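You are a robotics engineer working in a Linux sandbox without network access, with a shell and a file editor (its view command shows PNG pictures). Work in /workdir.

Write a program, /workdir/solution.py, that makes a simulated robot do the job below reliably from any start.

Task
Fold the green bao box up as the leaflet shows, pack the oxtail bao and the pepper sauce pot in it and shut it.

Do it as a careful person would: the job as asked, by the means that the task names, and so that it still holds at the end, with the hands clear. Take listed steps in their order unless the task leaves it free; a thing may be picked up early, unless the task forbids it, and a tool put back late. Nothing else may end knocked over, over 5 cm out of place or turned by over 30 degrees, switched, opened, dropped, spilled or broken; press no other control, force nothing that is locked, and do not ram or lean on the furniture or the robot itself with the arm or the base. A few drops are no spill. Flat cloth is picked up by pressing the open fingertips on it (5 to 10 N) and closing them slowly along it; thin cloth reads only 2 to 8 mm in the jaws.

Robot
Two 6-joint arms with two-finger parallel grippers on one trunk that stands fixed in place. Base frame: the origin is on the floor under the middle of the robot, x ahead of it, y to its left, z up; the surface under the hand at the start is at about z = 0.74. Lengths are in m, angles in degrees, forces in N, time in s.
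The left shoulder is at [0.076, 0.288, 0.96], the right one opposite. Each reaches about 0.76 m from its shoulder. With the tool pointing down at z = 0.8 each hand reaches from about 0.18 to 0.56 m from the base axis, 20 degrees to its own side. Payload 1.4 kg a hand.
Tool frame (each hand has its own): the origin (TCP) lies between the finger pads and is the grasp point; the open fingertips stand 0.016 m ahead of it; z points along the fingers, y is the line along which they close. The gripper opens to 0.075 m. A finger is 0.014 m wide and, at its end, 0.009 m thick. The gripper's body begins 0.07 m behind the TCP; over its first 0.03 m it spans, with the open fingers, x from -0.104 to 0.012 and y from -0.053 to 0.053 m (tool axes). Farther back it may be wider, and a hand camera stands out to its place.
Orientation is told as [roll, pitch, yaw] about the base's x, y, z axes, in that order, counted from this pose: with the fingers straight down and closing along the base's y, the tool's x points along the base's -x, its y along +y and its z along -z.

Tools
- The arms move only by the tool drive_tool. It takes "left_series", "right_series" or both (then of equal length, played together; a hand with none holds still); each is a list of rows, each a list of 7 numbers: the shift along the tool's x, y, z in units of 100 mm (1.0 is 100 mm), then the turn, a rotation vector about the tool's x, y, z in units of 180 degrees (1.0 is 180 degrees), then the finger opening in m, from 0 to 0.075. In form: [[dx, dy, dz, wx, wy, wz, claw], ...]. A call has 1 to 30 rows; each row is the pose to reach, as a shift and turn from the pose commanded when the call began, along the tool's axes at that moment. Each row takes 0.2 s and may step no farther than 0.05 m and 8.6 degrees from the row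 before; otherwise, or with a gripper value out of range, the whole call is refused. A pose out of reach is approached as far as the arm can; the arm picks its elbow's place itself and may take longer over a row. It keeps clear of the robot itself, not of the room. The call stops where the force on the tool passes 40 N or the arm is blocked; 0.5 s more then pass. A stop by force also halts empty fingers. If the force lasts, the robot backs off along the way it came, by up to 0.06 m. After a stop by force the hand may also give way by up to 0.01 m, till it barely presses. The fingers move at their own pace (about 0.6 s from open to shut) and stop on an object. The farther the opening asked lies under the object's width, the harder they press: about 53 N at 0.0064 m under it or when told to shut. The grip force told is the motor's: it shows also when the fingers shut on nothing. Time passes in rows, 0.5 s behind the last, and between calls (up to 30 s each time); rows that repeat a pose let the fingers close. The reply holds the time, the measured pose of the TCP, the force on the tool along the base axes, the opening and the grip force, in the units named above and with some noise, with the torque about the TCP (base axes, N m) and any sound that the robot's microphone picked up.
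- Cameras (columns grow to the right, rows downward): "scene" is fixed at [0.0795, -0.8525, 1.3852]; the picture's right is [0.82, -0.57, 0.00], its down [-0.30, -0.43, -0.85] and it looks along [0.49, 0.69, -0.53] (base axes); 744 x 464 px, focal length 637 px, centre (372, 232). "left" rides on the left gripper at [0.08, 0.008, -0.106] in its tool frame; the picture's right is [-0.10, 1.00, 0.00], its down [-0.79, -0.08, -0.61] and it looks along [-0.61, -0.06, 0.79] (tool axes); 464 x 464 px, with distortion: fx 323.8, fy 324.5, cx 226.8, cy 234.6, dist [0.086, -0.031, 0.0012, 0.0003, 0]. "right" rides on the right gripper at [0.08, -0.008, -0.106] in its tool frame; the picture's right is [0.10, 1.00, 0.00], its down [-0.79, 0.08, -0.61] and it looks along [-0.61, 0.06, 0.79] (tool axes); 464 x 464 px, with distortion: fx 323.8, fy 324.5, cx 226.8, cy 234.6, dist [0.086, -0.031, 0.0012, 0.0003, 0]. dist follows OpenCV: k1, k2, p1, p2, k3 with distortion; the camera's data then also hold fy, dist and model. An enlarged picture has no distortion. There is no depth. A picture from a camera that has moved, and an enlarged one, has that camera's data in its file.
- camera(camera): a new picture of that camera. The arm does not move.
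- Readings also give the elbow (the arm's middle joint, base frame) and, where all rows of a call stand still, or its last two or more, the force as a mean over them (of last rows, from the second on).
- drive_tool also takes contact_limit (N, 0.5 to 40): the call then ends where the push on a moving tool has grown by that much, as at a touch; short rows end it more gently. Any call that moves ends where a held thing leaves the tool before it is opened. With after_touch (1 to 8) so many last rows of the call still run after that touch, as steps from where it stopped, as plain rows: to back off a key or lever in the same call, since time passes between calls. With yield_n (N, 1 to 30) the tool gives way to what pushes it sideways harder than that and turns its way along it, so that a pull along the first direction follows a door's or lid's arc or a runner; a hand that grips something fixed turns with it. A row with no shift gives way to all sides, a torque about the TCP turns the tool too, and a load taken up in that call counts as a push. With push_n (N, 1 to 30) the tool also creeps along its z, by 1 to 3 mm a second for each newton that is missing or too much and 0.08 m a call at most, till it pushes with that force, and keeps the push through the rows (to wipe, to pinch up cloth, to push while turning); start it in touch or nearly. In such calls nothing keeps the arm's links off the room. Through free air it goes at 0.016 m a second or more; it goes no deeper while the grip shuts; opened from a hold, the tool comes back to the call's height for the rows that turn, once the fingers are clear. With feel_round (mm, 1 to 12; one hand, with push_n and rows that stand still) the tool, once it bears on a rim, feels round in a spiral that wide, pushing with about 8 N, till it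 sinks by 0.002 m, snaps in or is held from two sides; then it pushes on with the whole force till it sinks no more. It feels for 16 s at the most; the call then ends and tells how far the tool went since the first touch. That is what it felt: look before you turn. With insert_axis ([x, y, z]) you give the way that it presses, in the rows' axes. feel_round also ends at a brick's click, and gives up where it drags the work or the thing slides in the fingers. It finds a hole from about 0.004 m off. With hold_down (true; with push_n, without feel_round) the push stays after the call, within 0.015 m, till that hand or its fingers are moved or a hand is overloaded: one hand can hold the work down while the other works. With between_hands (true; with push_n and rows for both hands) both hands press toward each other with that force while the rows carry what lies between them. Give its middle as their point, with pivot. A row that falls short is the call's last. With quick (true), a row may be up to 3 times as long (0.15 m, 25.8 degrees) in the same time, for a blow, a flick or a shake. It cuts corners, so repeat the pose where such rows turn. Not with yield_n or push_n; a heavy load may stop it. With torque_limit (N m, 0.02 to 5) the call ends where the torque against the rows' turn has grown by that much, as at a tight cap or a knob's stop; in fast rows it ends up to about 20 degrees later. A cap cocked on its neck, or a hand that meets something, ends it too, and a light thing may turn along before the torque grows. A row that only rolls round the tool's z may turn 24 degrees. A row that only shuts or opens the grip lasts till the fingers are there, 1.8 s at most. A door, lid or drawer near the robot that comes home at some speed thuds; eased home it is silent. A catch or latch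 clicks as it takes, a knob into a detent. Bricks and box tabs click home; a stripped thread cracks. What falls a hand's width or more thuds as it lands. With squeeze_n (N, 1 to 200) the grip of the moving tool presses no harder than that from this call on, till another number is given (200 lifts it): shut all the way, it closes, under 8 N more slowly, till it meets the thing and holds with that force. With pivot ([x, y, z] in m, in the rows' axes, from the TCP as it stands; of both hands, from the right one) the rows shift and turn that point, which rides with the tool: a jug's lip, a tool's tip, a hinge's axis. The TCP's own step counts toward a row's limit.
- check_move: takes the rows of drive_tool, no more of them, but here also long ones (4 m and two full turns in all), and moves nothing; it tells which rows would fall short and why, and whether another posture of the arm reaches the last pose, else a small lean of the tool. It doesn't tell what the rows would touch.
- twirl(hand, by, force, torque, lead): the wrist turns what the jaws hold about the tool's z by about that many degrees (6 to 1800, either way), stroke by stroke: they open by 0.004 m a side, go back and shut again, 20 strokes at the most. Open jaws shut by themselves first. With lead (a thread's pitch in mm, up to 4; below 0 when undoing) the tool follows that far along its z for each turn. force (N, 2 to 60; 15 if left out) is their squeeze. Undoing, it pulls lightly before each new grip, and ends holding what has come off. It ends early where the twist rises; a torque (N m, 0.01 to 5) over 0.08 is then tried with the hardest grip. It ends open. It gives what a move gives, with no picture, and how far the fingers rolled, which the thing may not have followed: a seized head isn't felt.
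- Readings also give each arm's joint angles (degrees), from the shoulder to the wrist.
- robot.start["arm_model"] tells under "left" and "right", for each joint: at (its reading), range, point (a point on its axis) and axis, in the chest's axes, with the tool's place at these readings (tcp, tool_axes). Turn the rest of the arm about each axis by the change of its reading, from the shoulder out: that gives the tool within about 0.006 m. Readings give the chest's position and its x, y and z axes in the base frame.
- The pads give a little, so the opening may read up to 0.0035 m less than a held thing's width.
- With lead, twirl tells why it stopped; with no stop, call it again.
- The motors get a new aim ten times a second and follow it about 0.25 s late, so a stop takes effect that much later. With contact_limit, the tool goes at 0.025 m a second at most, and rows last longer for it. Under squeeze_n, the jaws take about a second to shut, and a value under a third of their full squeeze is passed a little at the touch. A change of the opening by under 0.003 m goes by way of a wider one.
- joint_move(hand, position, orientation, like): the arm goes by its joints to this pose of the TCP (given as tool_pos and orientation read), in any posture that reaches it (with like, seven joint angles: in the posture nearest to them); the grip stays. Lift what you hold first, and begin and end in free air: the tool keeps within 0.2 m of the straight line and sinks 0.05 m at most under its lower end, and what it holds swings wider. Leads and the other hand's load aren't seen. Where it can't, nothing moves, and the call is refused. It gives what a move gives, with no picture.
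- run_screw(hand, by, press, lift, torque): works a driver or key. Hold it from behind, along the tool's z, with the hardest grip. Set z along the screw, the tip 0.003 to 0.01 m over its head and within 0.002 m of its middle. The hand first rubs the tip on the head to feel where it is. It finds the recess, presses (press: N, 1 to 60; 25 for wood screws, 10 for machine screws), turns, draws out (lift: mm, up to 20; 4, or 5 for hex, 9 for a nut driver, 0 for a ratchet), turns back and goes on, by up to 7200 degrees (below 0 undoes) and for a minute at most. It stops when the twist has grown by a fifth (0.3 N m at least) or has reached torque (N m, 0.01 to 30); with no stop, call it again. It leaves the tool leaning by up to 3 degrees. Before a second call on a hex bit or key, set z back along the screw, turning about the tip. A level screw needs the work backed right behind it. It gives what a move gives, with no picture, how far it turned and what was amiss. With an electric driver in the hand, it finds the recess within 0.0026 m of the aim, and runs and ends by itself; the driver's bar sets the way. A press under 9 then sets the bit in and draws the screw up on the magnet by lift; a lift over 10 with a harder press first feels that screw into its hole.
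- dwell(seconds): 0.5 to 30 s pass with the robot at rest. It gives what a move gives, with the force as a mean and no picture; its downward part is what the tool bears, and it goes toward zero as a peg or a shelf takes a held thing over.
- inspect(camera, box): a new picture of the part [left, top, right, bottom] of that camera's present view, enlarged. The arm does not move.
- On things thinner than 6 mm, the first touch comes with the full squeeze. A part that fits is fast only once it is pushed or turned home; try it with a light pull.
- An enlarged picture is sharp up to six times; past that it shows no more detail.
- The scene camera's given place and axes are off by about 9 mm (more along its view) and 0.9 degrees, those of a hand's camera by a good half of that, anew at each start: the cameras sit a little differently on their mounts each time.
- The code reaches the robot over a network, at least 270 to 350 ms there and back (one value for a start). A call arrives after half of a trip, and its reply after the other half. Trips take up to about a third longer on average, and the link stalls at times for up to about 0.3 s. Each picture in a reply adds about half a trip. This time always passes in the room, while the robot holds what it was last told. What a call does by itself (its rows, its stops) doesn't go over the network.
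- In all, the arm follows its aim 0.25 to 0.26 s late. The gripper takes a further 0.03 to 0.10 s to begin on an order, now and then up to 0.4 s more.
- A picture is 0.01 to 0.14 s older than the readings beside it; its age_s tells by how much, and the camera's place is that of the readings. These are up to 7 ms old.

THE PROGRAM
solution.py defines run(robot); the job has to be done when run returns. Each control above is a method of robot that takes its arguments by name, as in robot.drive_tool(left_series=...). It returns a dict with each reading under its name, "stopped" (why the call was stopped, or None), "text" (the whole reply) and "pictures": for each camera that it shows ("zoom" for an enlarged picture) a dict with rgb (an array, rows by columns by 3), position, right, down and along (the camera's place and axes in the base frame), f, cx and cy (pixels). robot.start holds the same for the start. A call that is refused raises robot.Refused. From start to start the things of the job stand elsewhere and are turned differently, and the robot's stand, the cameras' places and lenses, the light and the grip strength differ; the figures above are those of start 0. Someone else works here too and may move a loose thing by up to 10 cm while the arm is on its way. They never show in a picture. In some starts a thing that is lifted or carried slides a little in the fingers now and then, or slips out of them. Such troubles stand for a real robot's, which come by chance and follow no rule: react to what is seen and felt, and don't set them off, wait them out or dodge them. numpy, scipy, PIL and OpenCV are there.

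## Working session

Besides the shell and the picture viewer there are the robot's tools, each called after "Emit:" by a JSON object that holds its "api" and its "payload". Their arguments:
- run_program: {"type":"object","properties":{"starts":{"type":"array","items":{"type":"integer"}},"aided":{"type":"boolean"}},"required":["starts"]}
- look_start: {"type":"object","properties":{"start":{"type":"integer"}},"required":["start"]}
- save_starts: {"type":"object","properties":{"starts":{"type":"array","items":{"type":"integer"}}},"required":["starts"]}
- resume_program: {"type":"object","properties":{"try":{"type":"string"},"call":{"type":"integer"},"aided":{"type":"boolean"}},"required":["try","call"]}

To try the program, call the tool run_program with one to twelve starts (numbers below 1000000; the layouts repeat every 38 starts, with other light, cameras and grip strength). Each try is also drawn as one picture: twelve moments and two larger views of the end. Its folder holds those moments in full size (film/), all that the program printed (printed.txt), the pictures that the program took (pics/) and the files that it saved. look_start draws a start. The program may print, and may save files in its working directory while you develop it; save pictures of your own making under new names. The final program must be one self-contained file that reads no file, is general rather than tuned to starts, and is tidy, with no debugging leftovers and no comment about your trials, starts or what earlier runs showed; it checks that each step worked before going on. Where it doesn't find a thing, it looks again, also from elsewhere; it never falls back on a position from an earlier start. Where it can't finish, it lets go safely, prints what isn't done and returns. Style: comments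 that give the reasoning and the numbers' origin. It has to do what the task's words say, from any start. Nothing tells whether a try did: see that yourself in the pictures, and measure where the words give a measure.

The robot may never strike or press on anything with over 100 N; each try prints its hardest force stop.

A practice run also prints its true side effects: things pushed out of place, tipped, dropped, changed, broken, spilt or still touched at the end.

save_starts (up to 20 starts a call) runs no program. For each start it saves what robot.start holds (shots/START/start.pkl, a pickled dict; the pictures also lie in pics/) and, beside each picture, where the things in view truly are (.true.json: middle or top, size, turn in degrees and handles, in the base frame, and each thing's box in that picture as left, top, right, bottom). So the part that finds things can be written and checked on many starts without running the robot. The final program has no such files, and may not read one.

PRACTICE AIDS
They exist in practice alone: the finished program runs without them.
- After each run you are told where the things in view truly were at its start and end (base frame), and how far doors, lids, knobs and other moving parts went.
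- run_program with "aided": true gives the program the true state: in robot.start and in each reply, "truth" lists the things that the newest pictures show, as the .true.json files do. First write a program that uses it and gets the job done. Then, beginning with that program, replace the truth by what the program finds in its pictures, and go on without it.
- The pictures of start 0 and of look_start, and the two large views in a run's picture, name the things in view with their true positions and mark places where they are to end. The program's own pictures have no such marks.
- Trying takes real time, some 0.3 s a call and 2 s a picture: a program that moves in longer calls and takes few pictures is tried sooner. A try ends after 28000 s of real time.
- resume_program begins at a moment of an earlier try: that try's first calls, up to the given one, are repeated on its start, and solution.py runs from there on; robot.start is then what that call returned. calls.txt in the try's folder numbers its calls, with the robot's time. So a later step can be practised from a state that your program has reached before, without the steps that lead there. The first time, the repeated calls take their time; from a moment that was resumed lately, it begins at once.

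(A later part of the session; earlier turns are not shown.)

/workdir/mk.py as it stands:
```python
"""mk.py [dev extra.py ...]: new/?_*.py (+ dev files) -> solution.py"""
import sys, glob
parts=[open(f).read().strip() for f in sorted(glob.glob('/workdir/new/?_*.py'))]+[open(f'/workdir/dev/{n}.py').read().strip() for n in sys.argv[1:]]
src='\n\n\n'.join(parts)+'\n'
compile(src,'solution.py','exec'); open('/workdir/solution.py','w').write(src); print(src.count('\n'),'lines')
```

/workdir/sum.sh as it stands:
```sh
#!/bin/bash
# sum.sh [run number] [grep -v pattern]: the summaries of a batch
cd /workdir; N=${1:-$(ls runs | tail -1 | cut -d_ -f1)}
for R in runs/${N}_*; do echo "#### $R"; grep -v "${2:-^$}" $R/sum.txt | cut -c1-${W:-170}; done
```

```bash
cd /workdir && cat new/i_walls.py new/j_sides.py
```

```text
# ---------------------------------------------------------------- front and back walls
# Points on panels are given where they lie on the flat blank.

def hold(rig, arm, x, y, width, angles, high=0.1):
    """Press on the card with 20 N, half of what stops a move; gives the way back up."""
    def aim(z, force=0):
        return touch(rig, arm, [x, y, z], -UP, angles, -force * UP, width)

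    rig.settle({arm: [aim(high), aim(0.012)]}, squeeze_n=FULL)
    rig.move({arm: [aim(-0.003), aim(0.001, 20)]}, step=0.01, hold=1)
    return [aim(0.001), aim(0.012), aim(high)]


def hook(rig, arm, hinge, out, length, top, angles, force):
    """Catch a flat flap's edge on a fingertip's corner and carry it up round its crease.

    `hinge` is a point of the crease and `out` the way from there to the edge. The finger lands on the
    table just beyond the edge and pushes toward the crease; the edge stays caught by that push.
    """
    out = np.array(out, float)

    def aim(angle, radius=length, z=0.0, push=0, down=0):
        along = out * np.cos(np.radians(angle)) + UP * np.sin(np.radians(angle))
        return touch(rig, arm, hinge + along * radius + UP * z, -out - UP, angles,
                     -unit(along + out) * push - UP * down)

    rig.move({arm: aim(0, length + 0.003, 0.09)})
    for beyond in length + np.array([0.003, 0.006, 0.002, 0.009]):
        rig.settle({arm: [aim(0, beyond, 0.04), aim(0, beyond, 0.007)]}, squeeze_n=FULL)
        rig.move({arm: [aim(0, beyond, -0.001), aim(0, beyond, -0.001, 0, 4)]}, step=0.005, hold=1)
        rig.move({arm: aim(0, length, -0.001, force + 2, 4)}, step=0.008, hold=1)
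        rig.move({arm: [aim(angle, push=force) for angle in (6, 12)]}, hold=1)
        if abs((apply(inv(rig.box) @ arm.pose, aim(0).at) - hinge) @ out - length) < 0.014:
            break
        rig.move({arm: pose(None, 0.02 * UP) @ arm.pose})       # it rode over the edge
    else:
        raise Stopped("the edge was not caught")
    rig.move({arm: [aim(angle, push=force) for angle in steps(12, top)[1:]]}, hold=1)
    rig.move({arm: [aim(top, length + 0.015), aim(top * 0.6, length + 0.025)]}, hold=1)


def crack_wing(rig):
    """Bend the lid's left wing up a little, so that it can be pinched."""
    up = hold(rig, rig.right, 0.108, -0.02, 0.0, (90, -33, 0))
    hook(rig, rig.left, np.array([0.18, 0.0825, 0]), (0, 1, 0), 0.0583, 50, (0, -5, -5), 4)
    rig.folds["left wing"] = 24
    rig.move({rig.left: touch(rig, rig.left, [0.15, 0.18, 0.1], -UP, (0, -5, 0)), rig.right: up})


def raise_back(rig):
    """Lift lid and back wall by the wing, then bend the wing flat again: the sides need its room."""
    if rig.folds["back"] < 35 and rig.folds["left wing"] < 15:
        return crack_wing(rig)
    arm, back, wing, lid = rig.left, rig.folds["back"], rig.folds["left wing"], rig.folds["lid"]

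    def aim(back, wing, grip=None, out=0.048, twist=None):
        frame = panel_frames({"back": back, "lid": lid, "left wing": wing})["left wing"]
        if twist is None:          # keeps the wrist within its range as the lid comes up
            twist = np.interp(back, (0, 30, 60, 90, 115), (0, 5, 22, 42, 50))
        return Aim(rig.box @ frame @ pose(hand_axes(arm, twist, 0, 90), (0.186, 0.0825 + out, 0)), grip)

    up = hold(rig, rig.right, -0.04, -0.06, 0.0, (90, -38, -20))
    rig.settle({arm: [aim(back, max(45, wing + 10), 0.02, 0.11), aim(back, wing + 4, 0.02, 0.09)]})
    rig.move({arm: aim(back, wing + 7)}, step=0.012)
    rig.move({arm: aim(back, wing + 7, 0.0)}, hold=5, squeeze_n=35)
    check_pinch(arm)
    for key in ((30, 30), (60, 28), (90, 25), (115, 25)):
        if key[0] > back:
            rig.move({arm: aim(*key)}, step=0.015, hold=1)
    for *key, twist in ((90, 10, 48), (88, -15, 48), (86, -32, 48), (80, 0, 40), (60, 5, 28)):
        rig.move({arm: aim(*key, twist=twist)}, step=0.015, hold=1)
    rig.move({arm: aim(60, 5, 0.03, twist=28)}, hold=2, squeeze_n=FULL)
    rig.move({arm: aim(60, 10, out=0.1, twist=28)})
    rig.folds.update({"back": 50, "left wing": 2})
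    rig.move({rig.right: up})


# The back wall's angle -> the finger's distance from the crease, and the hand's angles.
BACK_KEYS = [(45, 0.085, 0, 0, 76), (65, 0.065, 10, 20, 62), (85, 0.058, 20, 15, 60),
             (100, 0.055, 25, 5, 60), (120, 0.052, 28, -5, 55), (145, 0.052, 25, -20, 45)]


def overfold_back(rig):
    """Push the back wall over until its ears meet the flaps; it then stays at about 84 degrees."""
    arm = rig.left

    def aim(angle, y=0.066, force=0.0):
        radius, *angles = keyed(BACK_KEYS, angle)
        return press(rig, arm, {"back": angle}, "back", (0.056 + radius, y), angles, force)

    first = min(rig.folds["back"], 75) - 10
    rig.move({arm: moved(rig, arm, aim(first, 0.175), 0.03, 0.03, 0)})
    up = hold(rig, rig.right, 0.0, -0.2, OPEN, (90, -38, 0))
    rig.settle({arm: aim(first, 0.175)})
    rig.move({arm: aim(first)})
    rig.move({arm: [aim(a, force=np.interp(a, (100, 152), (1, 7))) for a in steps(first, 152)]}, hold=25)
    rig.move({arm: [aim(angle) for angle in steps(152, 68)]})
    rig.folds["back"] = 84
    rig.move({arm: aim(68, 0.19), rig.right: up})


def raise_front(rig):
    up = hold(rig, rig.left, -0.010, 0.03, 0.045, (90, -42, -4), 0.13)
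    hook(rig, rig.right, np.array([-0.056, -0.04, 0]), (-1, 0, 0), 0.0663, 70, (90, -22, 6), 6)
    rig.folds["front"] = 38
    rig.move({rig.right: touch(rig, rig.right, [-0.125, -0.08, 0.09], -UP, (90, -22, 0))})
    rig.move({rig.left: up})


def overfold_front(rig):
    """As the back wall. The holder stands on the side flap, since the wall comes down over the floor."""
    if rig.folds["front"] < 24:
        return raise_front(rig)
    arm = rig.right

    def aim(angle, force=0.0):
        angles = (90, -15, np.interp(angle, (15, 60, 150), (-15, -12, -8)))
        return press(rig, arm, {"front": angle}, "front", (-0.106, -0.04), angles, force)

    first = min(rig.folds["front"], 70) - 12
    up = hold(rig, rig.left, 0.0, 0.2, OPEN, (90, -38, 0), 0.13)
    rig.settle({arm: [touch(rig, arm, [-0.127, -0.05, z], [1, 0, 0], (90, -20, -5)) for z in (0.1, 0.02)]})
    rig.move({arm: [aim(a, np.interp(a, (100, 150), (1, 6))) for a in steps(first, 150)]}, hold=25)
    rig.move({arm: [aim(angle) for angle in steps(150, 68)]})
    rig.folds["front"] = 85
    rig.move({arm: touch(rig, arm, [-0.1, -0.06, 0.12], -UP, (90, -15, 0)), rig.left: up})


# ---------------------------------------------------------------- ears

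def on_ear(rig, arm, wall, lean, angle, height, radius, angles, force, **more):
    name = f"{arm.side} {wall} ear"
    point = ((0.056 + height) * (1 if wall == "back" else -1), arm.sign * (0.0886 + radius))
    return press(rig, arm, {wall: lean, name: angle}, name, point, angles, force, **more)


def fold_back_ear(rig, arm):
    """No one posture follows the ear all the way: a level hand starts it, a leaning one finishes it."""
    name, back = arm.side + " back ear", rig.folds["back"]

    def start(angle, force=0.0):
        angles = keyed([(0, 0, 0, 64), (90, 10, -4, 70)], angle)
        return on_ear(rig, arm, "back", back, angle, 0.032, 0.040, angles, force)

    def finish(angle, force=0.0):
        angles = keyed([(45, 90, -38, -18, 14), (110, 90, -36, -14, 10), (160, 90, -28, -20, 10)], angle)
        lean = np.interp(angle, (105, 160), (back, min(back, 70)))      # nothing holds the wall; it yields
        height = np.interp(angle, (60, 130), (0.034, 0.028))
        return on_ear(rig, arm, "back", lean, angle, height, 0.036, angles, force)

    if rig.folds[name] < 42:
        rig.settle({arm: [moved(rig, arm, start(-20), 0, 0.07, 0.03), moved(rig, arm, start(-20), 0, 0.035, 0)]})
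        rig.move({arm: start(-20)})
        rig.move({arm: [start(angle, 0.5) for angle in steps(-20, 92, 12)]}, hold=1)
        rig.folds[name] = 50
        rig.move({arm: [start(70), moved(rig, arm, start(45), 0, 0.02, 0),
                        moved(rig, arm, start(45), -0.01, 0.07, 0.03)]})
    rig.settle({arm: [moved(rig, arm, finish(25), -0.02, 0.06, 0.03), moved(rig, arm, finish(25), 0, 0.02, 0)]})
    for first, last in ((25, 110), (110, 160)):
        rig.move({arm: [finish(angle, 0.5) for angle in steps(first, last, 12)]}, hold=2)
    rig.move({arm: [finish(angle) for angle in steps(160, 70, 15)] + [moved(rig, arm, finish(70), -0.01, 0.05, 0.02)]})
    rig.folds.update({name: 88, "back": min(back, 75)})


def fold_front_ear(rig, arm):
    """The far finger sweeps the ear in; closing the hand takes it on toward the wall."""
    def aim(angle, force=0.0):
        width = np.interp(angle, (30, 75, 110, 145, 163), (0.0, 0.055, 0.050, 0.027, 0.012))
        return on_ear(rig, arm, "front", rig.folds["front"], angle, 0.032, np.interp(angle, (40, 90), (0.040, 0.033)),
                      (90, -48, 0), force, width=width, finger=arm.sign)

    rig.settle({arm: [moved(rig, arm, aim(-18), 0.02, 0.06, 0.05), moved(rig, arm, aim(-18), 0, 0.04, 0)]})
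    rig.move({arm: aim(-18)})
    for first, last in ((-18, 110), (110, 163)):
        rig.move({arm: [aim(angle, 0.5) for angle in steps(first, last, 12)]}, hold=2)
    rig.move({arm: [aim(angle) for angle in steps(163, 80, 15)] + [moved(rig, arm, aim(80), 0, 0.05, 0.04)]})
    rig.folds[arm.side + " front ear"] = 89


EAR_IN = 82        # an ear that stands out farther jams the side wall


def fold_ears(rig, arm):
    """Both ears of one side, the back one first, while the other hand holds the box by its front wall."""
    holder = rig.other(arm)
    grip_front(rig, holder, 18)
    see(rig)
    for wall, fold in (("back", fold_back_ear), ("front", fold_front_ear)):
        for _ in range(2):
            if rig.folds[f"{arm.side} {wall} ear"] < EAR_IN:
                fold(rig, arm)
                home(rig, arm)
                see(rig)
    rig.move({holder: on_front_wall(rig, holder, 93, 0.0, 0, 8)}, hold=2)      # leaves the wall upright
    rig.folds["front"] = 85
    release_front(rig, holder, 90)
# ---------------------------------------------------------------- side walls

# The inner finger's way under a flap, up with it and over the ears: outward, height, opening, pitch, roll.
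ROLL_PATH = [(0.245, 0.010, 0, -5, 20), (0.205, 0.011, 0, -5, 22), (0.178, 0.017, 0, -10, 30),
             (0.169, 0.036, 0, -20, 30), (0.151, 0.061, 0, -35, 25), (0.127, 0.078, 0.02, -40, 25),
             (0.098, 0.086, 0.04, -40, 25), (0.071, 0.084, 0.042, -40, 22), (0.046, 0.076, 0.044, -40, 15),
             (0.042, 0.055, 0.044, -40, 8), (0.046, 0.032, 0.040, -40, 3)]


def rolling(rig, arm, *keys):
    return [touch(rig, arm, [0.008, arm.sign * y, z], [0, -arm.sign, 0], (0, pitch, roll),
                  width=width, finger=-arm.sign) for y, z, width, pitch, roll in keys]


def over_ears(rig, arm, z, width, force=0, x=0.012):
    """The aim that has the fingers astride both ears of a side, or its finished wall."""
    return Aim(rig.box @ hand_at(arm, (x, arm.sign * 0.0886, z), (0, -37, 0)), width, -force * UP, (HALF, 0, TIP))


def leave_ears(rig, arm):
    rig.move({arm: [over_ears(rig, arm, *key) for key in (
        (0.012, 0.012), (0.025, 0.05), (0.025, 0.05), (0.08, 0.05, 0, -0.005), (0.12, 0.05, 0, -0.03))]},
        squeeze_n=FULL)


def raise_side(rig, arm):
    """Hook the flap and push it upright once. Front and back walls are still free to give way to it."""
    hook(rig, arm, np.array([0, arm.sign * 0.160, 0]), (0, arm.sign, 0), 0.0674, 75, (0, -5, -6), 4)
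    rig.settle({arm: rolling(rig, arm, ROLL_PATH[0])})
    rig.move({arm: rolling(rig, arm, *ROLL_PATH[1:7], (0.088, 0.075, 0.04, -40, 25))}, step=0.012, hold=3)
    rig.move({arm: rolling(rig, arm, ROLL_PATH[5], (0.19, 0.07, 0.02, -35, 25), (0.24, 0.09, 0.0, -20, 25))})
    rig.folds.update({arm.side + " outer": 45, arm.side + " top": 10, arm.side + " inner": 30})


def erect_back(rig, arm, holder):
    """Push the back wall upright while the holder shuts on its ears, which locks both walls.

    The inner wall can't close over the ears of a wall that leans.
    """
    def aim(angle, y=0.088, force=0):
        return press(rig, arm, {"back": angle}, "lid", (0.156, arm.sign * y), (-6, 0, 68), push=(-force, 0, 0))

    first = min(rig.folds["back"], 70) - 12
    rig.settle({arm: [aim(80, 0.19), aim(first, 0.17)]})
    rig.move({arm: [aim(first)] + [aim(angle, force=1) for angle in steps(first, 89)]}, hold=1)
    rig.move({holder: over_ears(rig, holder, 0.005, 0.0, 15)}, hold=3)
    rig.folds["back"] = 87
    rig.move({arm: [aim(72), aim(72, 0.18)]})


def roll_side(rig, arm):
    """Roll the inner wall over, shut the fingers lightly on both walls, and press the top with the palm."""
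    def astride(width, z, force=0, y=0.092, pitch=-48, x=0.035):
        tip = (x, arm.sign * (y - max(width, 0.007) / 2), z)
        return Aim(rig.box @ hand_at(arm, tip, (0, pitch, 0)), width, -force * UP, (0, 0, -0.078))

    rig.settle({arm: rolling(rig, arm, (0.23, 0.05, 0.0, -20, 25), (0.18, 0.04, 0.0, -20, 30))})
    rig.move({arm: rolling(rig, arm, *ROLL_PATH[4:])}, step=0.012, hold=1)
    rig.move({arm: astride(0.040, 0.025, 0, 0.100, -40, 0.008)}, step=0.01)
    rig.move({arm: astride(0.024, 0.025, 0, 0.092, -40, 0.008)}, hold=2)
    rig.move({arm: astride(0.024, 0.016, 0, 0.1005)}, step=0.01, hold=1)
    rig.move({arm: astride(0.0, 0.016)}, hold=9, squeeze_n=6)
    rig.move({arm: [astride(0.0, 0.012, force) for force in (12, 20, 20, 26)]}, step=0.008, hold=2)
    rig.move({arm: [astride(0.0, 0.014, 3), astride(0.03, 0.022, 0, 0.1035)]}, step=0.01, hold=2, squeeze_n=FULL)
    rig.folds.update({arm.side + part: 90 for part in (" outer", " top", " inner")})
    rig.move({arm: [over_ears(rig, arm, *key) for key in (
        (0.03, 0.04), (0.08, 0.05, 0, -0.005), (0.12, 0.05, 0, -0.03))]})


def fold_side(rig, arm):
    """One side wall, while the other hand stands on the floor astride the ears of the other side."""
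    holder = rig.other(arm)
    rig.settle({holder: [over_ears(rig, holder, 0.12, 0.06, 0, -0.03), over_ears(rig, holder, 0.08, 0.06, 0, -0.005)]})
    rig.move({holder: [over_ears(rig, holder, 0.025, 0.06), over_ears(rig, holder, 0.015, 0.014)]}, step=0.015, hold=2)
    rig.move({holder: [over_ears(rig, holder, 0.003, 0.014), over_ears(rig, holder, 0.005, 0.014, 15)]},
             step=0.01, hold=1)
    see(rig)
    for _ in range(2):
        if rig.folds[arm.side + " outer"] < 30:
            raise_side(rig, arm)
            home(rig, arm)
            see(rig)
    if rig.folds[arm.side + " outer"] >= 30:
        erect_back(rig, arm, holder)
        home(rig, arm)
        see(rig)
        roll_side(rig, arm)
        home(rig, arm)
    leave_ears(rig, holder)
```

```bash
cd /workdir && cat new/k_items.py new/l_lid.py; cat ed.py; python3 mk.py spy truth
```

```text
# ---------------------------------------------------------------- the bao and the pot

class Item:
    """A thing to be packed. It is known by the oval at its top: half axes, height and the tint inside."""

    def __init__(self, name, arm, width, half_axes, height, tint, parking, berth):
        self.name, self.arm, self.width = name, arm, width
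        self.half_axes, self.height, self.tint = half_axes, height, np.array(tint, np.float32)
        self.round = half_axes[0] == half_axes[1]
        self.parking = np.r_[parking, TABLE]      # clear of all that card and hands sweep
        self.berth = np.r_[berth, 0]              # its place in the box
        self.place = None


SURE = 0.6         # the share of an item's oval that has to show


def sight(rig, view, item, middle, reach):
    place, share = find_item(view, item, np.array(middle[:2]) - reach, np.array(middle[:2]) + reach)
    if share > SURE:
        item.place = place
    return share > SURE


def look_for(rig, item):
    """Find an item on its hand's side of the table: with the scene camera, else with the hand's."""
    arm = item.arm
    middle, reach = (0.43, arm.sign * 0.25), np.array([0.34, 0.33])
    if sight(rig, rig.look_down(), item, middle, reach):
        return
    for x, y, yaw, pitch in ((0.3, 0.36, 0, 8), (0.28, 0.3, -60, 15), (0.3, 0.16, 0, 8), (0.3, 0.36, 110, 15)):
        rig.settle({arm: Aim(hand_at(arm, (x, arm.sign * y, TABLE + 0.26), (yaw, pitch, 0)), OPEN)}, step=0.045)
        if sight(rig, rig.look(arm), item, middle, reach):
            return
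    raise Failure(f"the {item.name} was not found")


def over(item, point, angles, height, grip=None):
    height += 0.03 * abs(np.sin(np.radians(angles[2])))       # a rolled hand has one finger lower
    return Aim(hand_at(item.arm, np.r_[point[:2], TABLE + height], angles), grip)


def grasp_angles(rig, item, goal, yaws):
    """The hand's angles at the item and at its goal: across the item, in reach, and leaning little."""
    arm, point = item.arm, item.place[:3, 3]
    across = range(-90, 91, 30) if item.round else (-arm.sign * heading(item.place)) % 180 - np.array([0, 180])
    options = [((yaw, pitch, roll), (last, pitch, roll)) for yaw in across for last in yaws
               for pitch in range(-42, 31, 12) for roll in (0, -12, 12, 24)]
    options.sort(key=lambda o: abs(o[0][1] + 18) + 2 * abs(o[0][2]) + 0.1 * abs(o[0][0] - o[1][0]))
    for start, end in options:
        poses = [over(item, *key).target for key in (
            (point, start, 0.13), (point, start, 0.01), (goal, end, 0.1), (goal, end, 0.01))]
        if all(arm.margin(T) > 6 for T in poses) and rig.reaches(arm, poses):
            return start, end
    raise Failure(f"the {item.name} is out of reach")


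def pick_up(rig, item, goal, yaws):
    """Close in on an item until two looks agree, and lift it a little; gives the hand's angles at the goal."""
    arm = item.arm
    for height in (0.13, 0.075, 0.075, 0.075):
        point, (start, end) = item.place[:3, 3], grasp_angles(rig, item, goal, yaws)
        rig.settle({arm: over(item, point, start, height, OPEN)}, step=0.04, squeeze_n=FULL)
        if not sight(rig, rig.look(arm), item, point, 0.15):
            raise Stopped("the item is no longer there")
        if height < 0.1 and np.linalg.norm(item.place[:3, 3] - point) < 0.008:
            break
    point = item.place[:3, 3]
    rig.move({arm: [over(item, point, start, 0.06), over(item, point, start, 0.010)]}, step=0.015, hold=1)
    rig.move({arm: over(item, point, start, 0.010, 0.0)}, hold=6, squeeze_n=10)      # both are soft and light
    if abs(arm.width - item.width) > 0.009:
        raise Stopped("the fingers missed the item")
    rig.move({arm: over(item, point, start, 0.028)}, step=0.012, carrying=True)
    return end


def put_down(rig, item, point, angles, width, height=0.010):
    arm = item.arm
    if arm.width < item.width - 0.012:
        raise Stopped("the item has slipped out")
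    rig.move({arm: over(item, point, angles, height)}, step=0.012, hold=1, carrying=True)
    rig.move({arm: over(item, point, angles, height, width)}, hold=3, squeeze_n=FULL)
    rig.move({arm: over(item, point, angles, 0.11)})
    item.place = pose(rz(-arm.sign * angles[0]), np.r_[point[:2], TABLE])


def park(rig, item):
    """Carry an item, just over the table, out of the way of the folding."""
    arm = item.arm
    for _ in range(5):
        look_for(rig, item)
        if np.linalg.norm(item.place[:3, 3] - item.parking) < 0.025:
            return
        try:
            angles = pick_up(rig, item, item.parking, (60, 30, 0))
            rig.move({arm: over(item, item.parking, angles, 0.028)}, step=0.02, carrying=True)
            put_down(rig, item, item.parking, angles, OPEN)
            if sight(rig, rig.look(arm), item, item.parking, 0.06):
                return home(rig, arm)
        except Stopped:
            retreat(rig)
    raise Failure(f"the {item.name} could not be moved out of the way")


def is_packed(rig, item):
    """Look into the box from the item's side."""
    arm, berth = item.arm, apply(rig.box, item.berth)
    rig.settle({arm: over(item, berth, (90 - arm.sign * heading(rig.box), -5, -8), 0.14, OPEN)})
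    there = sight(rig, rig.look(arm), item, rig.box[:3, 3], 0.13)
    home(rig, arm)
    return there and (np.abs(apply(inv(rig.box), item.place[:3, 3])[:2]) < (0.04, 0.068)).all()


def pack(rig, item):
    """Carry an item low up to the box, then over the side wall and down to its place."""
    arm = item.arm
    for _ in range(5):
        try:
            if item.place is None:
                look_for(rig, item)
            berth, edge = apply(rig.box, [item.berth, (-0.012, arm.sign * 0.2, 0)])
            angles = pick_up(rig, item, berth, [90 - arm.sign * heading(rig.box)])
            rig.move({arm: [over(item, edge, angles, 0.028), over(item, edge, angles, 0.098)]},
                     step=0.025, carrying=True)
            rig.settle({arm: over(item, berth, angles, 0.098)}, step=0.025, carrying=True)
            put_down(rig, item, berth, angles, item.width + 0.010, 0.012)
        except Stopped:
            retreat(rig)
        if is_packed(rig, item):
            return
        item.place = None
        see(rig)
    raise Failure(f"the {item.name} is not packed")
# ---------------------------------------------------------------- the lid

def on_tuck(rig, arm, lid, tuck, slant, grip=None, deep=0.030, y=0.060):
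    """The aim that has the tuck between the fingers, from the side and slanted toward its crease."""
    frame = panel_frames({"back": rig.folds["back"], "lid": lid, "tuck": tuck})["tuck"]
    along = -np.array([np.sin(np.radians(slant)), arm.sign * np.cos(np.radians(slant)), 0])
    across = -arm.sign * UP
    R = np.array([np.cross(across, along), across, along]).T
    return Aim(rig.box @ frame @ pose(R, (0.2324 + deep, arm.sign * y, 0)), grip)


def fold_wing(rig, arm):
    """As a front ear: one finger sweeps the wing in, and closing the hand takes it on toward the lid."""
    name = arm.side + " wing"

    def aim(angle):
        point = (0.179, arm.sign * (0.0825 + np.interp(angle, (40, 90), (0.044, 0.036))))
        width = np.interp(angle, (30, 75, 110, 145, 163, 172), (0.0, 0.058, 0.054, 0.029, 0.012, 0.005))
        return press(rig, arm, {**rig.folds, name: angle}, name, point, (90, -72, 0), 0.5,
                     width=width, finger=-arm.sign)

    rig.settle({arm: [moved(rig, arm, aim(-22), -0.02, 0.07, 0.02), moved(rig, arm, aim(-22), 0, 0.05, 0)]},
               squeeze_n=FULL)
    rig.move({arm: aim(-22)})
    for first, last in ((-22, 100), (100, 165)):
        rig.move({arm: [aim(angle) for angle in steps(first, last, 12)]}, hold=4)
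    rig.move({arm: [aim(angle) for angle in steps(165, 70, 15)] + [moved(rig, arm, aim(70), 0, 0.05, 0)]})
    rig.folds[name] = 90


WING_IN = 85       # a wing that stands out farther lands on the side wall
TUCK_BENT = 33


def fold_lid_flaps(rig, arm):
    """The other hand pinches the tuck and bends it, and so holds the lid while this one folds its wing."""
    holder, lid, tuck = rig.other(arm), rig.folds["lid"], rig.folds["tuck"]
    slant = 3 if tuck < TUCK_BENT else 15
    rig.settle({holder: [on_tuck(rig, holder, lid, tuck, slant + 30, 0.04, 0.06, 0.15),
                         on_tuck(rig, holder, lid, tuck, slant + 20, 0.04, 0.05, 0.105)]}, squeeze_n=FULL)
    rig.move({holder: on_tuck(rig, holder, lid, tuck, slant)}, step=0.015, hold=1)
    rig.move({holder: on_tuck(rig, holder, lid, tuck, slant, 0.0)}, hold=5, squeeze_n=35)
    check_pinch(holder)
    if tuck < TUCK_BENT:       # to about half of the right angle; shutting the lid does the rest
        keys = [(0, 25), (0, 50), (-1, 70), (-2, 85), (-3, 98), (-3, 98), (-1, 70), (0, 46)]
        rig.move({holder: [on_tuck(rig, holder, lid + more, angle, slant) for more, angle in keys if angle > tuck]},
                 step=0.012, hold=1)
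        tuck = rig.folds["tuck"] = 44
    leave = [on_tuck(rig, holder, lid, tuck, slant + more, 0.045, *spot) for more, *spot in (
        [0], [0], [0], [15, 0.045, 0.105], [25, 0.05, 0.15])]
    see(rig)
    for _ in range(2):
        if rig.folds[arm.side + " wing"] < WING_IN:
            fold_wing(rig, arm)
            home(rig, arm)
            see(rig)
    rig.move({holder: leave}, squeeze_n=FULL)


# Lid, tuck, the hand's roll, spare opening, and the front finger's distance from the tuck's crease. The
# tuck is squeezed well past the right angle, so that its edge comes down inside the front wall.
ROOF_KEYS = [(0, 55, -12, 0.03, 0.032), (0, 100, -10, 0.015, 0.032), (18, 118, -10, 0, 0.032),
             (38, 125, -17, 0, 0.032), (54, 125, -27, 0, 0.032), (66, 119, -32, 0, 0.032),
             (74, 110, -32, 0, 0.029), (82, 100, -32, 0, 0.024)]


def shut_lid(rig):
    """Take lid and tuck like a roof between the fingers, lower them together, and press the lid home."""
    arm, back = rig.right, np.clip(rig.folds["back"], 82, 90)

    def roof(lid, tuck, roll, spare, deep):
        frames = panel_frames({"back": back, "lid": lid, "tuck": tuck})
        R = hand_axes(arm, 90, -36, roll)
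        across = R[:, 1] * np.sign(R[0, 1])
        front = apply(frames["tuck"], [0.2324 + deep, 0, -CARD / 2])
        inward = frames["lid"][:3, 2]
        width = (apply(frames["lid"], [0.2, 0, -CARD / 2]) - front) @ inward / min(across @ inward, -0.05)
        width = np.clip(width + spare, 0.02, OPEN)
        return Aim(rig.box @ pose(R, front + across * width / 2 - R @ [HALF, 0, TIP]), width,
                   -np.interp(lid, (0, 40), (0, 0.6)) * UP)

    def on_lid(lid, roll, force=0):
        return press(rig, arm, {"back": back, "lid": lid}, "lid", (0.203, 0), (90, -36, roll),
                     width=0.07, finger=arm.sign, push=-force * UP)

    first = roof(*ROOF_KEYS[0])
    rig.settle({arm: [moved(rig, arm, first, -0.02, 0.16, 0.04), moved(rig, arm, first, -0.003, 0, 0.028)]},
               squeeze_n=FULL)
    for key in ROOF_KEYS:
        rig.move({arm: roof(*key)}, step=0.01, hold=2)
    rig.move({arm: on_lid(82, -25, 1.5)}, step=0.01, hold=2)
    rig.move({arm: [on_lid(88, -12, 2), on_lid(96, 5, 4)]}, step=0.008, hold=2)
    rig.folds.update(lid=93, tuck=86)
    rig.move({arm: [on_lid(92, 5), moved(rig, arm, on_lid(88, 0), 0, 0, 0.06)]})
def sub(f,a,b):
    import glob
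    f=glob.glob('/workdir/new/'+f+'_*.py')[0] if len(f)==1 else '/workdir/'+f
    s=open(f).read(); assert s.count(a)==1,(f,a,s.count(a)); open(f,'w').write(s.replace(a,b))
def between(f,a,b,new):
    import glob
    f=glob.glob('/workdir/new/'+f+'_*.py')[0] if len(f)==1 else '/workdir/'+f
    s=open(f).read(); i=s.index(a); j=s.index(b,i+1) if b else len(s); open(f,'w').write(s[:i]+new+s[j:])
1689 lines
```

Emit:
{"api": "run_program", "payload": {"starts": [2,8,12,13], "aided": true}}

```text
start 2: the program ran to its end; ended at 7 s after 5 calls; force stops 0; side effects: none; picture: runs/075_start2/film.png
truly, at the start (base frame, m): green bao box middle [0.45, 0.201, 0.741], turned -93.0 degrees; oxtail bao middle [0.306, 0.426, 0.761], turned -159.0 degrees; green bao box inside top [0.454, 0.2, 0.742], turned -93.0 degrees; pepper sauce pot middle [0.203, -0.131, 0.756], turned -67.0 degrees; green bao box right front ear middle [0.356, 0.093, 0.741], turned to -0.0 degrees (shut 90.0, open 0.0); green bao box left front ear middle [0.369, 0.319, 0.741], turned to -0.0 degrees (shut 90.0, open 0.0); green bao box right inner wall middle [0.439, 0.005, 0.741], turned to 0.0 degrees (shut 90.0, open 0.0); green bao box right wall top middle [0.441, 0.041, 0.741], turned to 0.0 degrees (shut 90.0, open 0.0); green bao box front wall middle [0.361, 0.206, 0.741], turned to 0.0 degrees (shut 90.0, open 0.0); green bao box right outer wall middle [0.443, 0.076, 0.741], turned to -0.0 degrees (shut 90.0, open 0.0); green bao box left wall top middle [0.459, 0.361, 0.741], turned to 0.0 degrees (shut 90.0, open 0.0); green bao box left outer wall middle [0.457, 0.325, 0.741], turned to -0.0 degrees (shut 90.0, open 0.0); green bao box left inner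 wall middle [0.461, 0.396, 0.741], turned to 0.0 degrees (shut 90.0, open 0.0); green bao box right back ear middle [0.532, 0.083, 0.741], turned to 0.0 degrees (shut 90.0, open 0.0); green bao box left back ear middle [0.545, 0.309, 0.741], turned to 0.0 degrees (shut 90.0, open 0.0); green bao box back wall middle [0.54, 0.196, 0.741], turned to -0.0 degrees (shut 90.0, open 0.0)
truly, at the end (base frame, m): green bao box middle [0.45, 0.201, 0.741], turned -93.0 degrees; oxtail bao middle [0.306, 0.426, 0.761], turned -159.0 degrees; green bao box inside top [0.454, 0.2, 0.742], turned -93.0 degrees; pepper sauce pot middle [0.203, -0.131, 0.756], turned -67.0 degrees; green bao box left front ear middle [0.369, 0.319, 0.741], turned to -0.0 degrees (shut 90.0, open 0.0); green bao box front wall middle [0.361, 0.206, 0.741], turned to 0.0 degrees (shut 90.0, open 0.0); green bao box left outer wall middle [0.457, 0.325, 0.741], turned to -0.0 degrees (shut 90.0, open 0.0); green bao box left wall top middle [0.459, 0.361, 0.741], turned to 0.0 degrees (shut 90.0, open 0.0); green bao box left inner wall middle [0.461, 0.396, 0.741], turned to 0.0 degrees (shut 90.0, open 0.0); green bao box right front ear middle [0.356, 0.093, 0.741], turned to -0.0 degrees (shut 90.0, open 0.0); green bao box left back ear middle [0.545, 0.309, 0.741], turned to 0.0 degrees (shut 90.0, open 0.0); green bao box back wall middle [0.54, 0.196, 0.741], turned to -0.0 degrees (shut 90.0, open 0.0); green bao box right outer wall middle [0.443, 0.076, 0.741], turned to -0.0 degrees (shut 90.0, open 0.0); green bao box right wall top middle [0.441, 0.041, 0.741], turned to 0.0 degrees (shut 90.0, open 0.0); green bao box right back ear middle [0.532, 0.083, 0.741], turned to 0.0 degrees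 (shut 90.0, open 0.0); square allspice jar middle [0.495, -0.67, 0.79], turned -82.0 degrees
truly, parts that move: green bao box right front ear turns from 90 (shut) to 0 (open) degrees: -0 at the start, -0 to -0 on the way, -0 at the end; green bao box left front ear turns from 90 (shut) to 0 (open) degrees: -0 at the start, -0 to -0 on the way, -0 at the end; green bao box right inner wall turns from 90 (shut) to 0 (open) degrees: 0 at the start, 0 to 0 on the way, 0 at the end; green bao box right wall top turns from 90 (shut) to 0 (open) degrees: 0 at the start, 0 to 0 on the way, 0 at the end; green bao box front wall turns from 90 (shut) to 0 (open) degrees: 0 at the start, 0 to 0 on the way, 0 at the end; green bao box right outer wall turns from 90 (shut) to 0 (open) degrees: -0 at the start, -0 to -0 on the way, -0 at the end; green bao box left wall top turns from 90 (shut) to 0 (open) degrees: 0 at the start, 0 to 0 on the way, 0 at the end; green bao box left outer wall turns from 90 (shut) to 0 (open) degrees: -0 at the start, -0 to -0 on the way, -0 at the end

start 8: the program ran to its end; ended at 8 s after 5 calls; force stops 0; side effects: none; picture: runs/075_start8/film.png
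truly, at the start (base frame, m): green bao box middle [0.428, -0.002, 0.741], turned -148.0 degrees; oxtail bao middle [0.485, 0.289, 0.761], turned -54.0 degrees; green bao box inside top [0.431, -0.006, 0.742], turned -148.0 degrees; pepper sauce pot middle [0.416, -0.32, 0.756], turned -165.0 degrees; green bao box right wall top middle [0.293, -0.089, 0.741], turned to 0.0 degrees (shut 90.0, open 0.0); green bao box right inner wall middle [0.263, -0.108, 0.741], turned to -0.0 degrees (shut 90.0, open 0.0); green bao box right outer wall middle [0.323, -0.069, 0.741], turned to -0.0 degrees (shut 90.0, open 0.0); green bao box right back ear middle [0.38, -0.137, 0.741], turned to 0.0 degrees (shut 90.0, open 0.0); green bao box front wall middle [0.381, 0.073, 0.741], turned to 0.0 degrees (shut 90.0, open 0.0); green bao box right front ear middle [0.286, 0.011, 0.741], turned to -0.0 degrees (shut 90.0, open 0.0); green bao box right lid wing middle [0.434, -0.211, 0.741], turned to 0.0 degrees (shut 90.0, open 0.0); green bao box left front ear middle [0.477, 0.132, 0.741], turned to -0.0 degrees (shut 90.0, open 0.0); green bao box back wall middle [0.477, -0.078, 0.741], turned to -0.0 degrees (shut 90.0, open 0.0); green bao box lid middle [0.524, -0.153, 0.741], turned to -0.0 degrees (shut 90.0, open 0.0); green bao box left outer wall middle [0.533, 0.064, 0.741], turned to -0.0 degrees (shut 90.0, open 0.0); green bao box left wall top middle [0.564, 0.084, 0.741], turned to 0.0 degrees (shut 90.0, open 0.0)
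truly, at the end (base frame, m): green bao box middle [0.428, -0.002, 0.741], turned -148.0 degrees; oxtail bao middle [0.485, 0.289, 0.761], turned -54.0 degrees; green bao box inside top [0.431, -0.006, 0.742], turned -148.0 degrees; pepper sauce pot middle [0.416, -0.32, 0.756], turned -165.0 degrees; green bao box front wall middle [0.381, 0.073, 0.741], turned to 0.0 degrees (shut 90.0, open 0.0); green bao box right front ear middle [0.286, 0.011, 0.741], turned to -0.0 degrees (shut 90.0, open 0.0); green bao box right outer wall middle [0.323, -0.069, 0.741], turned to -0.0 degrees (shut 90.0, open 0.0); green bao box right wall top middle [0.293, -0.089, 0.741], turned to 0.0 degrees (shut 90.0, open 0.0); green bao box left front ear middle [0.477, 0.132, 0.741], turned to -0.0 degrees (shut 90.0, open 0.0); green bao box right inner wall middle [0.263, -0.108, 0.741], turned to -0.0 degrees (shut 90.0, open 0.0); green bao box back wall middle [0.477, -0.078, 0.741], turned to -0.0 degrees (shut 90.0, open 0.0); green bao box left outer wall middle [0.533, 0.064, 0.741], turned to -0.0 degrees (shut 90.0, open 0.0); green bao box right back ear middle [0.38, -0.137, 0.741], turned to 0.0 degrees (shut 90.0, open 0.0); green bao box left wall top middle [0.564, 0.084, 0.741], turned to 0.0 degrees (shut 90.0, open 0.0); green bao box right lid wing middle [0.434, -0.211, 0.741], turned to 0.0 degrees (shut 90.0, open 0.0); green bao box left back ear middle [0.571, -0.016, 0.741], turned to 0.0 degrees (shut 90.0, open 0.0)
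truly, parts that move: green bao box right wall top turns from 90 (shut) to 0 (open) degrees: 0 at the start, 0 to 0 on the way, 0 at the end; green bao box right inner wall turns from 90 (shut) to 0 (open) degrees: -0 at the start, -0 to -0 on the way, -0 at the end; green bao box right outer wall turns from 90 (shut) to 0 (open) degrees: -0 at the start, -0 to -0 on the way, -0 at the end; green bao box right back ear turns from 90 (shut) to 0 (open) degrees: 0 at the start, 0 to 0 on the way, 0 at the end; green bao box front wall turns from 90 (shut) to 0 (open) degrees: 0 at the start, 0 to 0 on the way, 0 at the end; green bao box right front ear turns from 90 (shut) to 0 (open) degrees: -0 at the start, -0 to -0 on the way, -0 at the end; green bao box right lid wing turns from 90 (shut) to 0 (open) degrees: 0 at the start, 0 to 0 on the way, 0 at the end; green bao box left front ear turns from 90 (shut) to 0 (open) degrees: -0 at the start, -0 to -0 on the way, -0 at the end

start 12: the program ran to its end; ended at 7 s after 4 calls; force stops 0; side effects: none; picture: runs/075_start12/film.png
truly, at the start (base frame, m): green bao box middle [0.316, 0.012, 0.741], turned -78.0 degrees; oxtail bao middle [0.438, 0.339, 0.761], turned -153.0 degrees; green bao box inside top [0.32, 0.013, 0.742], turned -78.0 degrees; pepper sauce pot middle [0.258, -0.293, 0.756], turned -5.0 degrees; green bao box right wall top middle [0.35, -0.145, 0.741], turned to 0.0 degrees (shut 90.0, open 0.0); green bao box right outer wall middle [0.342, -0.11, 0.741], turned to -0.0 degrees (shut 90.0, open 0.0); green bao box right inner wall middle [0.357, -0.179, 0.741], turned to 0.0 degrees (shut 90.0, open 0.0); green bao box right front ear middle [0.254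, -0.117, 0.741], turned to -0.0 degrees (shut 90.0, open 0.0); green bao box right back ear middle [0.426, -0.08, 0.741], turned to 0.0 degrees (shut 90.0, open 0.0); green bao box left front ear middle [0.207, 0.104, 0.741], turned to -0.0 degrees (shut 90.0, open 0.0); green bao box left outer wall middle [0.29, 0.134, 0.741], turned to -0.0 degrees (shut 90.0, open 0.0); green bao box left wall top middle [0.283, 0.169, 0.741], turned to 0.0 degrees (shut 90.0, open 0.0); green bao box front wall middle [0.229, -0.007, 0.741], turned to 0.0 degrees (shut 90.0, open 0.0); green bao box left inner wall middle [0.275, 0.203, 0.741], turned to 0.0 degrees (shut 90.0, open 0.0); green bao box left back ear middle [0.379, 0.141, 0.741], turned to 0.0 degrees (shut 90.0, open 0.0); green bao box back wall middle [0.404, 0.031, 0.741], turned to -0.0 degrees (shut 90.0, open 0.0)
truly, at the end (base frame, m): green bao box middle [0.316, 0.012, 0.741], turned -78.0 degrees; oxtail bao middle [0.438, 0.339, 0.761], turned -153.0 degrees; green bao box inside top [0.32, 0.013, 0.742], turned -78.0 degrees; pepper sauce pot middle [0.258, -0.293, 0.756], turned -5.0 degrees; green bao box left outer wall middle [0.29, 0.134, 0.741], turned to -0.0 degrees (shut 90.0, open 0.0); green bao box back wall middle [0.404, 0.031, 0.741], turned to -0.0 degrees (shut 90.0, open 0.0); green bao box front wall middle [0.229, -0.007, 0.741], turned to 0.0 degrees (shut 90.0, open 0.0); green bao box left back ear middle [0.379, 0.141, 0.741], turned to 0.0 degrees (shut 90.0, open 0.0); green bao box left front ear middle [0.207, 0.104, 0.741], turned to -0.0 degrees (shut 90.0, open 0.0); green bao box left wall top middle [0.283, 0.169, 0.741], turned to 0.0 degrees (shut 90.0, open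 0.0); green bao box left inner wall middle [0.275, 0.203, 0.741], turned to 0.0 degrees (shut 90.0, open 0.0); green bao box right outer wall middle [0.342, -0.11, 0.741], turned to -0.0 degrees (shut 90.0, open 0.0); green bao box lid middle [0.49, 0.049, 0.741], turned to -0.0 degrees (shut 90.0, open 0.0); green bao box right back ear middle [0.426, -0.08, 0.741], turned to 0.0 degrees (shut 90.0, open 0.0); green bao box right front ear middle [0.254, -0.117, 0.741], turned to -0.0 degrees (shut 90.0, open 0.0); green bao box left lid wing middle [0.468, 0.155, 0.741], turned to 0.0 degrees (shut 90.0, open 0.0)
truly, parts that move: green bao box right wall top turns from 90 (shut) to 0 (open) degrees: 0 at the start, 0 to 0 on the way, 0 at the end; green bao box right outer wall turns from 90 (shut) to 0 (open) degrees: -0 at the start, -0 to -0 on the way, -0 at the end; green bao box right inner wall turns from 90 (shut) to 0 (open) degrees: 0 at the start, 0 to 0 on the way, 0 at the end; green bao box right front ear turns from 90 (shut) to 0 (open) degrees: -0 at the start, -0 to -0 on the way, -0 at the end; green bao box right back ear turns from 90 (shut) to 0 (open) degrees: 0 at the start, 0 to 0 on the way, 0 at the end; green bao box left front ear turns from 90 (shut) to 0 (open) degrees: -0 at the start, -0 to -0 on the way, -0 at the end; green bao box left outer wall turns from 90 (shut) to 0 (open) degrees: -0 at the start, -0 to -0 on the way, -0 at the end; green bao box left wall top turns from 90 (shut) to 0 (open) degrees: 0 at the start, 0 to 0 on the way, 0 at the end

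start 13: the program ran to its end; ended at 7 s after 5 calls; force stops 0; side effects: none; picture: runs/075_start13/film.png
truly, at the start (base frame, m): green bao box middle [0.428, -0.012, 0.741], turned -121.0 degrees; oxtail bao middle [0.597, 0.315, 0.761], turned 38.0 degrees; green bao box inside top [0.431, -0.014, 0.742], turned -121.0 degrees; pepper sauce pot middle [0.429, -0.342, 0.756], turned -51.0 degrees; green bao box right inner wall middle [0.328, -0.181, 0.741], turned to 0.0 degrees (shut 90.0, open 0.0); green bao box right wall top middle [0.346, -0.15, 0.741], turned to 0.0 degrees (shut 90.0, open 0.0); green bao box right outer wall middle [0.364, -0.119, 0.741], turned to -0.0 degrees (shut 90.0, open 0.0); green bao box right back ear middle [0.446, -0.154, 0.741], turned to 0.0 degrees (shut 90.0, open 0.0)
truly, at the end (base frame, m): green bao box middle [0.428, -0.012, 0.741], turned -121.0 degrees; oxtail bao middle [0.597, 0.315, 0.761], turned 38.0 degrees; green bao box inside top [0.431, -0.014, 0.742], turned -121.0 degrees; pepper sauce pot middle [0.429, -0.342, 0.756], turned -51.0 degrees; green bao box front wall middle [0.351, 0.033, 0.741], turned to 0.0 degrees (shut 90.0, open 0.0); green bao box left front ear middle [0.41, 0.13, 0.741], turned to -0.0 degrees (shut 90.0, open 0.0); green bao box right front ear middle [0.295, -0.065, 0.741], turned to -0.0 degrees (shut 90.0, open 0.0); green bao box left outer wall middle [0.491, 0.095, 0.741], turned to -0.0 degrees (shut 90.0, open 0.0); green bao box right outer wall middle [0.364, -0.119, 0.741], turned to -0.0 degrees (shut 90.0, open 0.0); green bao box left wall top middle [0.509, 0.126, 0.741], turned to 0.0 degrees (shut 90.0, open 0.0);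 green bao box back wall middle [0.505, -0.058, 0.741], turned to -0.0 degrees (shut 90.0, open 0.0); green bao box right wall top middle [0.346, -0.15, 0.741], turned to 0.0 degrees (shut 90.0, open 0.0); green bao box left inner wall middle [0.527, 0.156, 0.741], turned to 0.0 degrees (shut 90.0, open 0.0); green bao box left back ear middle [0.561, 0.041, 0.741], turned to 0.0 degrees (shut 90.0, open 0.0); green bao box right inner wall middle [0.328, -0.181, 0.741], turned to 0.0 degrees (shut 90.0, open 0.0); green bao box right back ear middle [0.446, -0.154, 0.741], turned to 0.0 degrees (shut 90.0, open 0.0)
truly, parts that move: green bao box right inner wall turns from 90 (shut) to 0 (open) degrees: 0 at the start, 0 to 0 on the way, 0 at the end; green bao box right wall top turns from 90 (shut) to 0 (open) degrees: 0 at the start, 0 to 0 on the way, 0 at the end; green bao box right outer wall turns from 90 (shut) to 0 (open) degrees: -0 at the start, -0 to -0 on the way, -0 at the end; green bao box right back ear turns from 90 (shut) to 0 (open) degrees: 0 at the start, 0 to 0 on the way, 0 at the end; green bao box left front ear turns from 90 (shut) to 0 (open) degrees: -0 at the start, -0 to -0 on the way, -0 at the end; green bao box right lid wing turns from 90 (shut) to 0 (open) degrees: 0 at the start, 0 to 0 on the way, 0 at the end; green bao box right front ear turns from 90 (shut) to 0 (open) degrees: -0 at the start, -0 to -0 on the way, -0 at the end; green bao box left inner wall turns from 90 (shut) to 0 (open) degrees: 0 at the start, 0 to 0 on the way, 0 at the end
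```

```bash
cd /workdir && W=400 ./sum.sh; cat runs/075_start2/log.txt | cut -c1-250
```

```text
#### runs/075_start12
#0 STAGE get ready
#4 CRASH arlier); spy = _SPY[0]
  File "solution.py", line 771, in survey
    box = locate_blank(rig)
  File "solution.py", line 736, in locate_blank
    box, share = find_blank(rig.look(arm) if arm else rig.look_down(), range(-180, 180, 4))
                            ~~~~~~~~^^^^^
  File "solution.py", line 567, in look
    picture = self.note(self.robot.camera(camera=arm.side))["pictures"][arm.side]
              ~~~~~~~~~^^^^^^^^^^^^^^^^^^^^^^^^^^^^^^^^^^^^
  File "solution.py", line 508, in note
    arm.update(reply)
    ~~~~~~~~~~^^^^^^^
  File "solution.py", line 394, in update
    self.read = read_pose(reply, self.side)
                ~~~~~~~~~^^^^^^^^^^^^^^^^^^
  File "solution.py", line 355, in read_pose
    R = Rotation.from_euler("xyz", reply[side + "_orientation"], degrees=True).as_matrix()
                                   ~~~~~^^^^^^^^^^^^^^^^^^^^^^^
KeyError: 'left_orientation'
#### runs/075_start13
#0 STAGE get ready
#5 CRASH y(rig, earlier); spy = _SPY[0]
  File "solution.py", line 780, in survey
    shots = [survey_shots(rig, arm, box, not earlier) for arm in rig.arms]
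             ~~~~~~~~~~~~^^^^^^^^^^^^^^^^^^^^^^^^^^^^
  File "solution.py", line 751, in survey_shots
    view = rig.look(arm)
  File "solution.py", line 567, in look
    picture = self.note(self.robot.camera(camera=arm.side))["pictures"][arm.side]
              ~~~~~~~~~^^^^^^^^^^^^^^^^^^^^^^^^^^^^^^^^^^^^
  File "solution.py", line 508, in note
    arm.update(reply)
    ~~~~~~~~~~^^^^^^^
  File "solution.py", line 394, in update
    self.read = read_pose(reply, self.side)
                ~~~~~~~~~^^^^^^^^^^^^^^^^^^
  File "solution.py", line 355, in read_pose
    R = Rotation.from_euler("xyz", reply[side + "_orientation"], degrees=True).as_matrix()
                                   ~~~~~^^^^^^^^^^^^^^^^^^^^^^^
KeyError: 'left_orientation'
#### runs/075_start2
#0 STAGE get ready
#5 CRASH y(rig, earlier); spy = _SPY[0]
  File "solution.py", line 780, in survey
    shots = [survey_shots(rig, arm, box, not earlier) for arm in rig.arms]
             ~~~~~~~~~~~~^^^^^^^^^^^^^^^^^^^^^^^^^^^^
  File "solution.py", line 751, in survey_shots
    view = rig.look(arm)
  File "solution.py", line 567, in look
    picture = self.note(self.robot.camera(camera=arm.side))["pictures"][arm.side]
              ~~~~~~~~~^^^^^^^^^^^^^^^^^^^^^^^^^^^^^^^^^^^^
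  File "solution.py", line 508, in note
    arm.update(reply)
    ~~~~~~~~~~^^^^^^^
  File "solution.py", line 394, in update
    self.read = read_pose(reply, self.side)
                ~~~~~~~~~^^^^^^^^^^^^^^^^^^
  File "solution.py", line 355, in read_pose
    R = Rotation.from_euler("xyz", reply[side + "_orientation"], degrees=True).as_matrix()
                                   ~~~~~^^^^^^^^^^^^^^^^^^^^^^^
KeyError: 'left_orientation'
#### runs/075_start8
#0 STAGE get ready
#5 CRASH y(rig, earlier); spy = _SPY[0]
  File "solution.py", line 780, in survey
    shots = [survey_shots(rig, arm, box, not earlier) for arm in rig.arms]
             ~~~~~~~~~~~~^^^^^^^^^^^^^^^^^^^^^^^^^^^^
  File "solution.py", line 751, in survey_shots
    view = rig.look(arm)
  File "solution.py", line 567, in look
    picture = self.note(self.robot.camera(camera=arm.side))["pictures"][arm.side]
              ~~~~~~~~~^^^^^^^^^^^^^^^^^^^^^^^^^^^^^^^^^^^^
  File "solution.py", line 508, in note
    arm.update(reply)
    ~~~~~~~~~~^^^^^^^
  File "solution.py", line 394, in update
    self.read = read_pose(reply, self.side)
                ~~~~~~~~~^^^^^^^^^^^^^^^^^^
  File "solution.py", line 355, in read_pose
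    R = Rotation.from_euler("xyz", reply[side + "_orientation"], degrees=True).as_matrix()
                                   ~~~~~^^^^^^^^^^^^^^^^^^^^^^^
KeyError: 'left_orientation'
       oxtail bao [0.306, 0.426, 0.761] -159.0 0
       pepper sauce pot [0.203, -0.131, 0.756] -67.0 0
== STAGE get ready
#1 survey:769 L [-183, 209, 189] F [0, -1, 0] w75.1 R [-131, -631, 189] F [0, 1, -1] w74.7  box(450,201,-3.5)
   fit_camera 438 [0.017, 0.775]
#4 survey_shots:750 L [-110, 62, 220] F [-2, 1, -1] w75.1 
== CRASH y(rig, earlier); spy = _SPY[0]
  File "solution.py", line 780, in survey
    shots = [survey_shots(rig, arm, box, not earlier) for arm in rig.arms]
             ~~~~~~~~~~~~^^^^^^^^^^^^^^^^^^^^^^^^^^^^
  File "solution.py", line 751, in survey_shots
    view = rig.look(arm)
  File "solution.py", line 567, in look
    picture = self.note(self.robot.camera(camera=arm.side))["pictures"][arm.side]
              ~~~~~~~~~^^^^^^^^^^^^^^^^^^^^^^^^^^^^^^^^^^^^
  File "solution.py", line 508, in note
    arm.update(reply)
    ~~~~~~~~~~^^^^^^^
  File "solution.py", line 394, in update
    self.read = read_pose(reply, self.side)
                ~~~~~~~~~^^^^^^^^^^^^^^^^^^
  File "solution.py", line 355, in read_pose
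    R = Rotation.from_euler("xyz", reply[side + "_orientation"], degrees=True).as_matrix()
                                   ~~~~~^^^^^^^^^^^^^^^^^^^^^^^
KeyError: 'left_orientation'
```

```bash
cd /workdir && ls runs/075_start12/ runs/075_start12/pics; cat runs/075_start12/pics/*left.json | head -c 900; echo; cat runs/075_start12/calls.txt | cut -c1-150; cat runs/075_start12/pics/*scene.json | head -c 600
```

```text
runs/075_start12/:
calls.txt
film
film.png
log.txt
pics
printed.txt
solution.py
start.pkl
state_000.pkl
sum.txt

runs/075_start12/pics:
000_left.json
000_left.png
000_right.json
000_right.png
000_scene.json
000_scene.png
002_scene.json
002_scene.png
004_left.json
004_left.png
{"position": [0.1688, 0.1176, 1.1278], "right": [0.1, 0.9949, -0.0134], "down": [0.7906, -0.0712, 0.6081], "along": [0.604, -0.0713, -0.7938], "f": 323.8, "cx": 226.8, "cy": 234.6, "fy": 324.5, "dist": [0.086, -0.031, 0.0012, 0.0003, 0], "model": "radial", "age_s": 0.033}{"position": [0.2395, 0.0758, 1.1085], "right": [0.0781, 0.9908, -0.1105], "down": [0.8496, -0.0081, 0.5274], "along": [0.5217, -0.135, -0.8424], "f": 323.8, "cx": 226.8, "cy": 234.6, "fy": 324.5, "dist": [0.086, -0.031, 0.0012, 0.0003, 0], "model": "radial", "age_s": 0.037}
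1 2.6 s drive_tool
2 3.0 s camera
3 6.2 s drive_tool
4 6.6 s camera
{"position": [0.0747, -1.1029, 1.5935], "right": [0.9582, -0.2861, 0.0], "down": [-0.1629, -0.5456, -0.8221], "along": [0.2352, 0.7877, -0.5694], "f": 637.4, "cx": 372.0, "cy": 232.0, "age_s": 0.079}{"position": [0.0747, -1.1029, 1.5935], "right": [0.9582, -0.2861, 0.0], "down": [-0.1629, -0.5456, -0.8221], "along": [0.2352, 0.7877, -0.5694], "f": 637.4, "cx": 372.0, "cy": 232.0, "age_s": 0.101}
```

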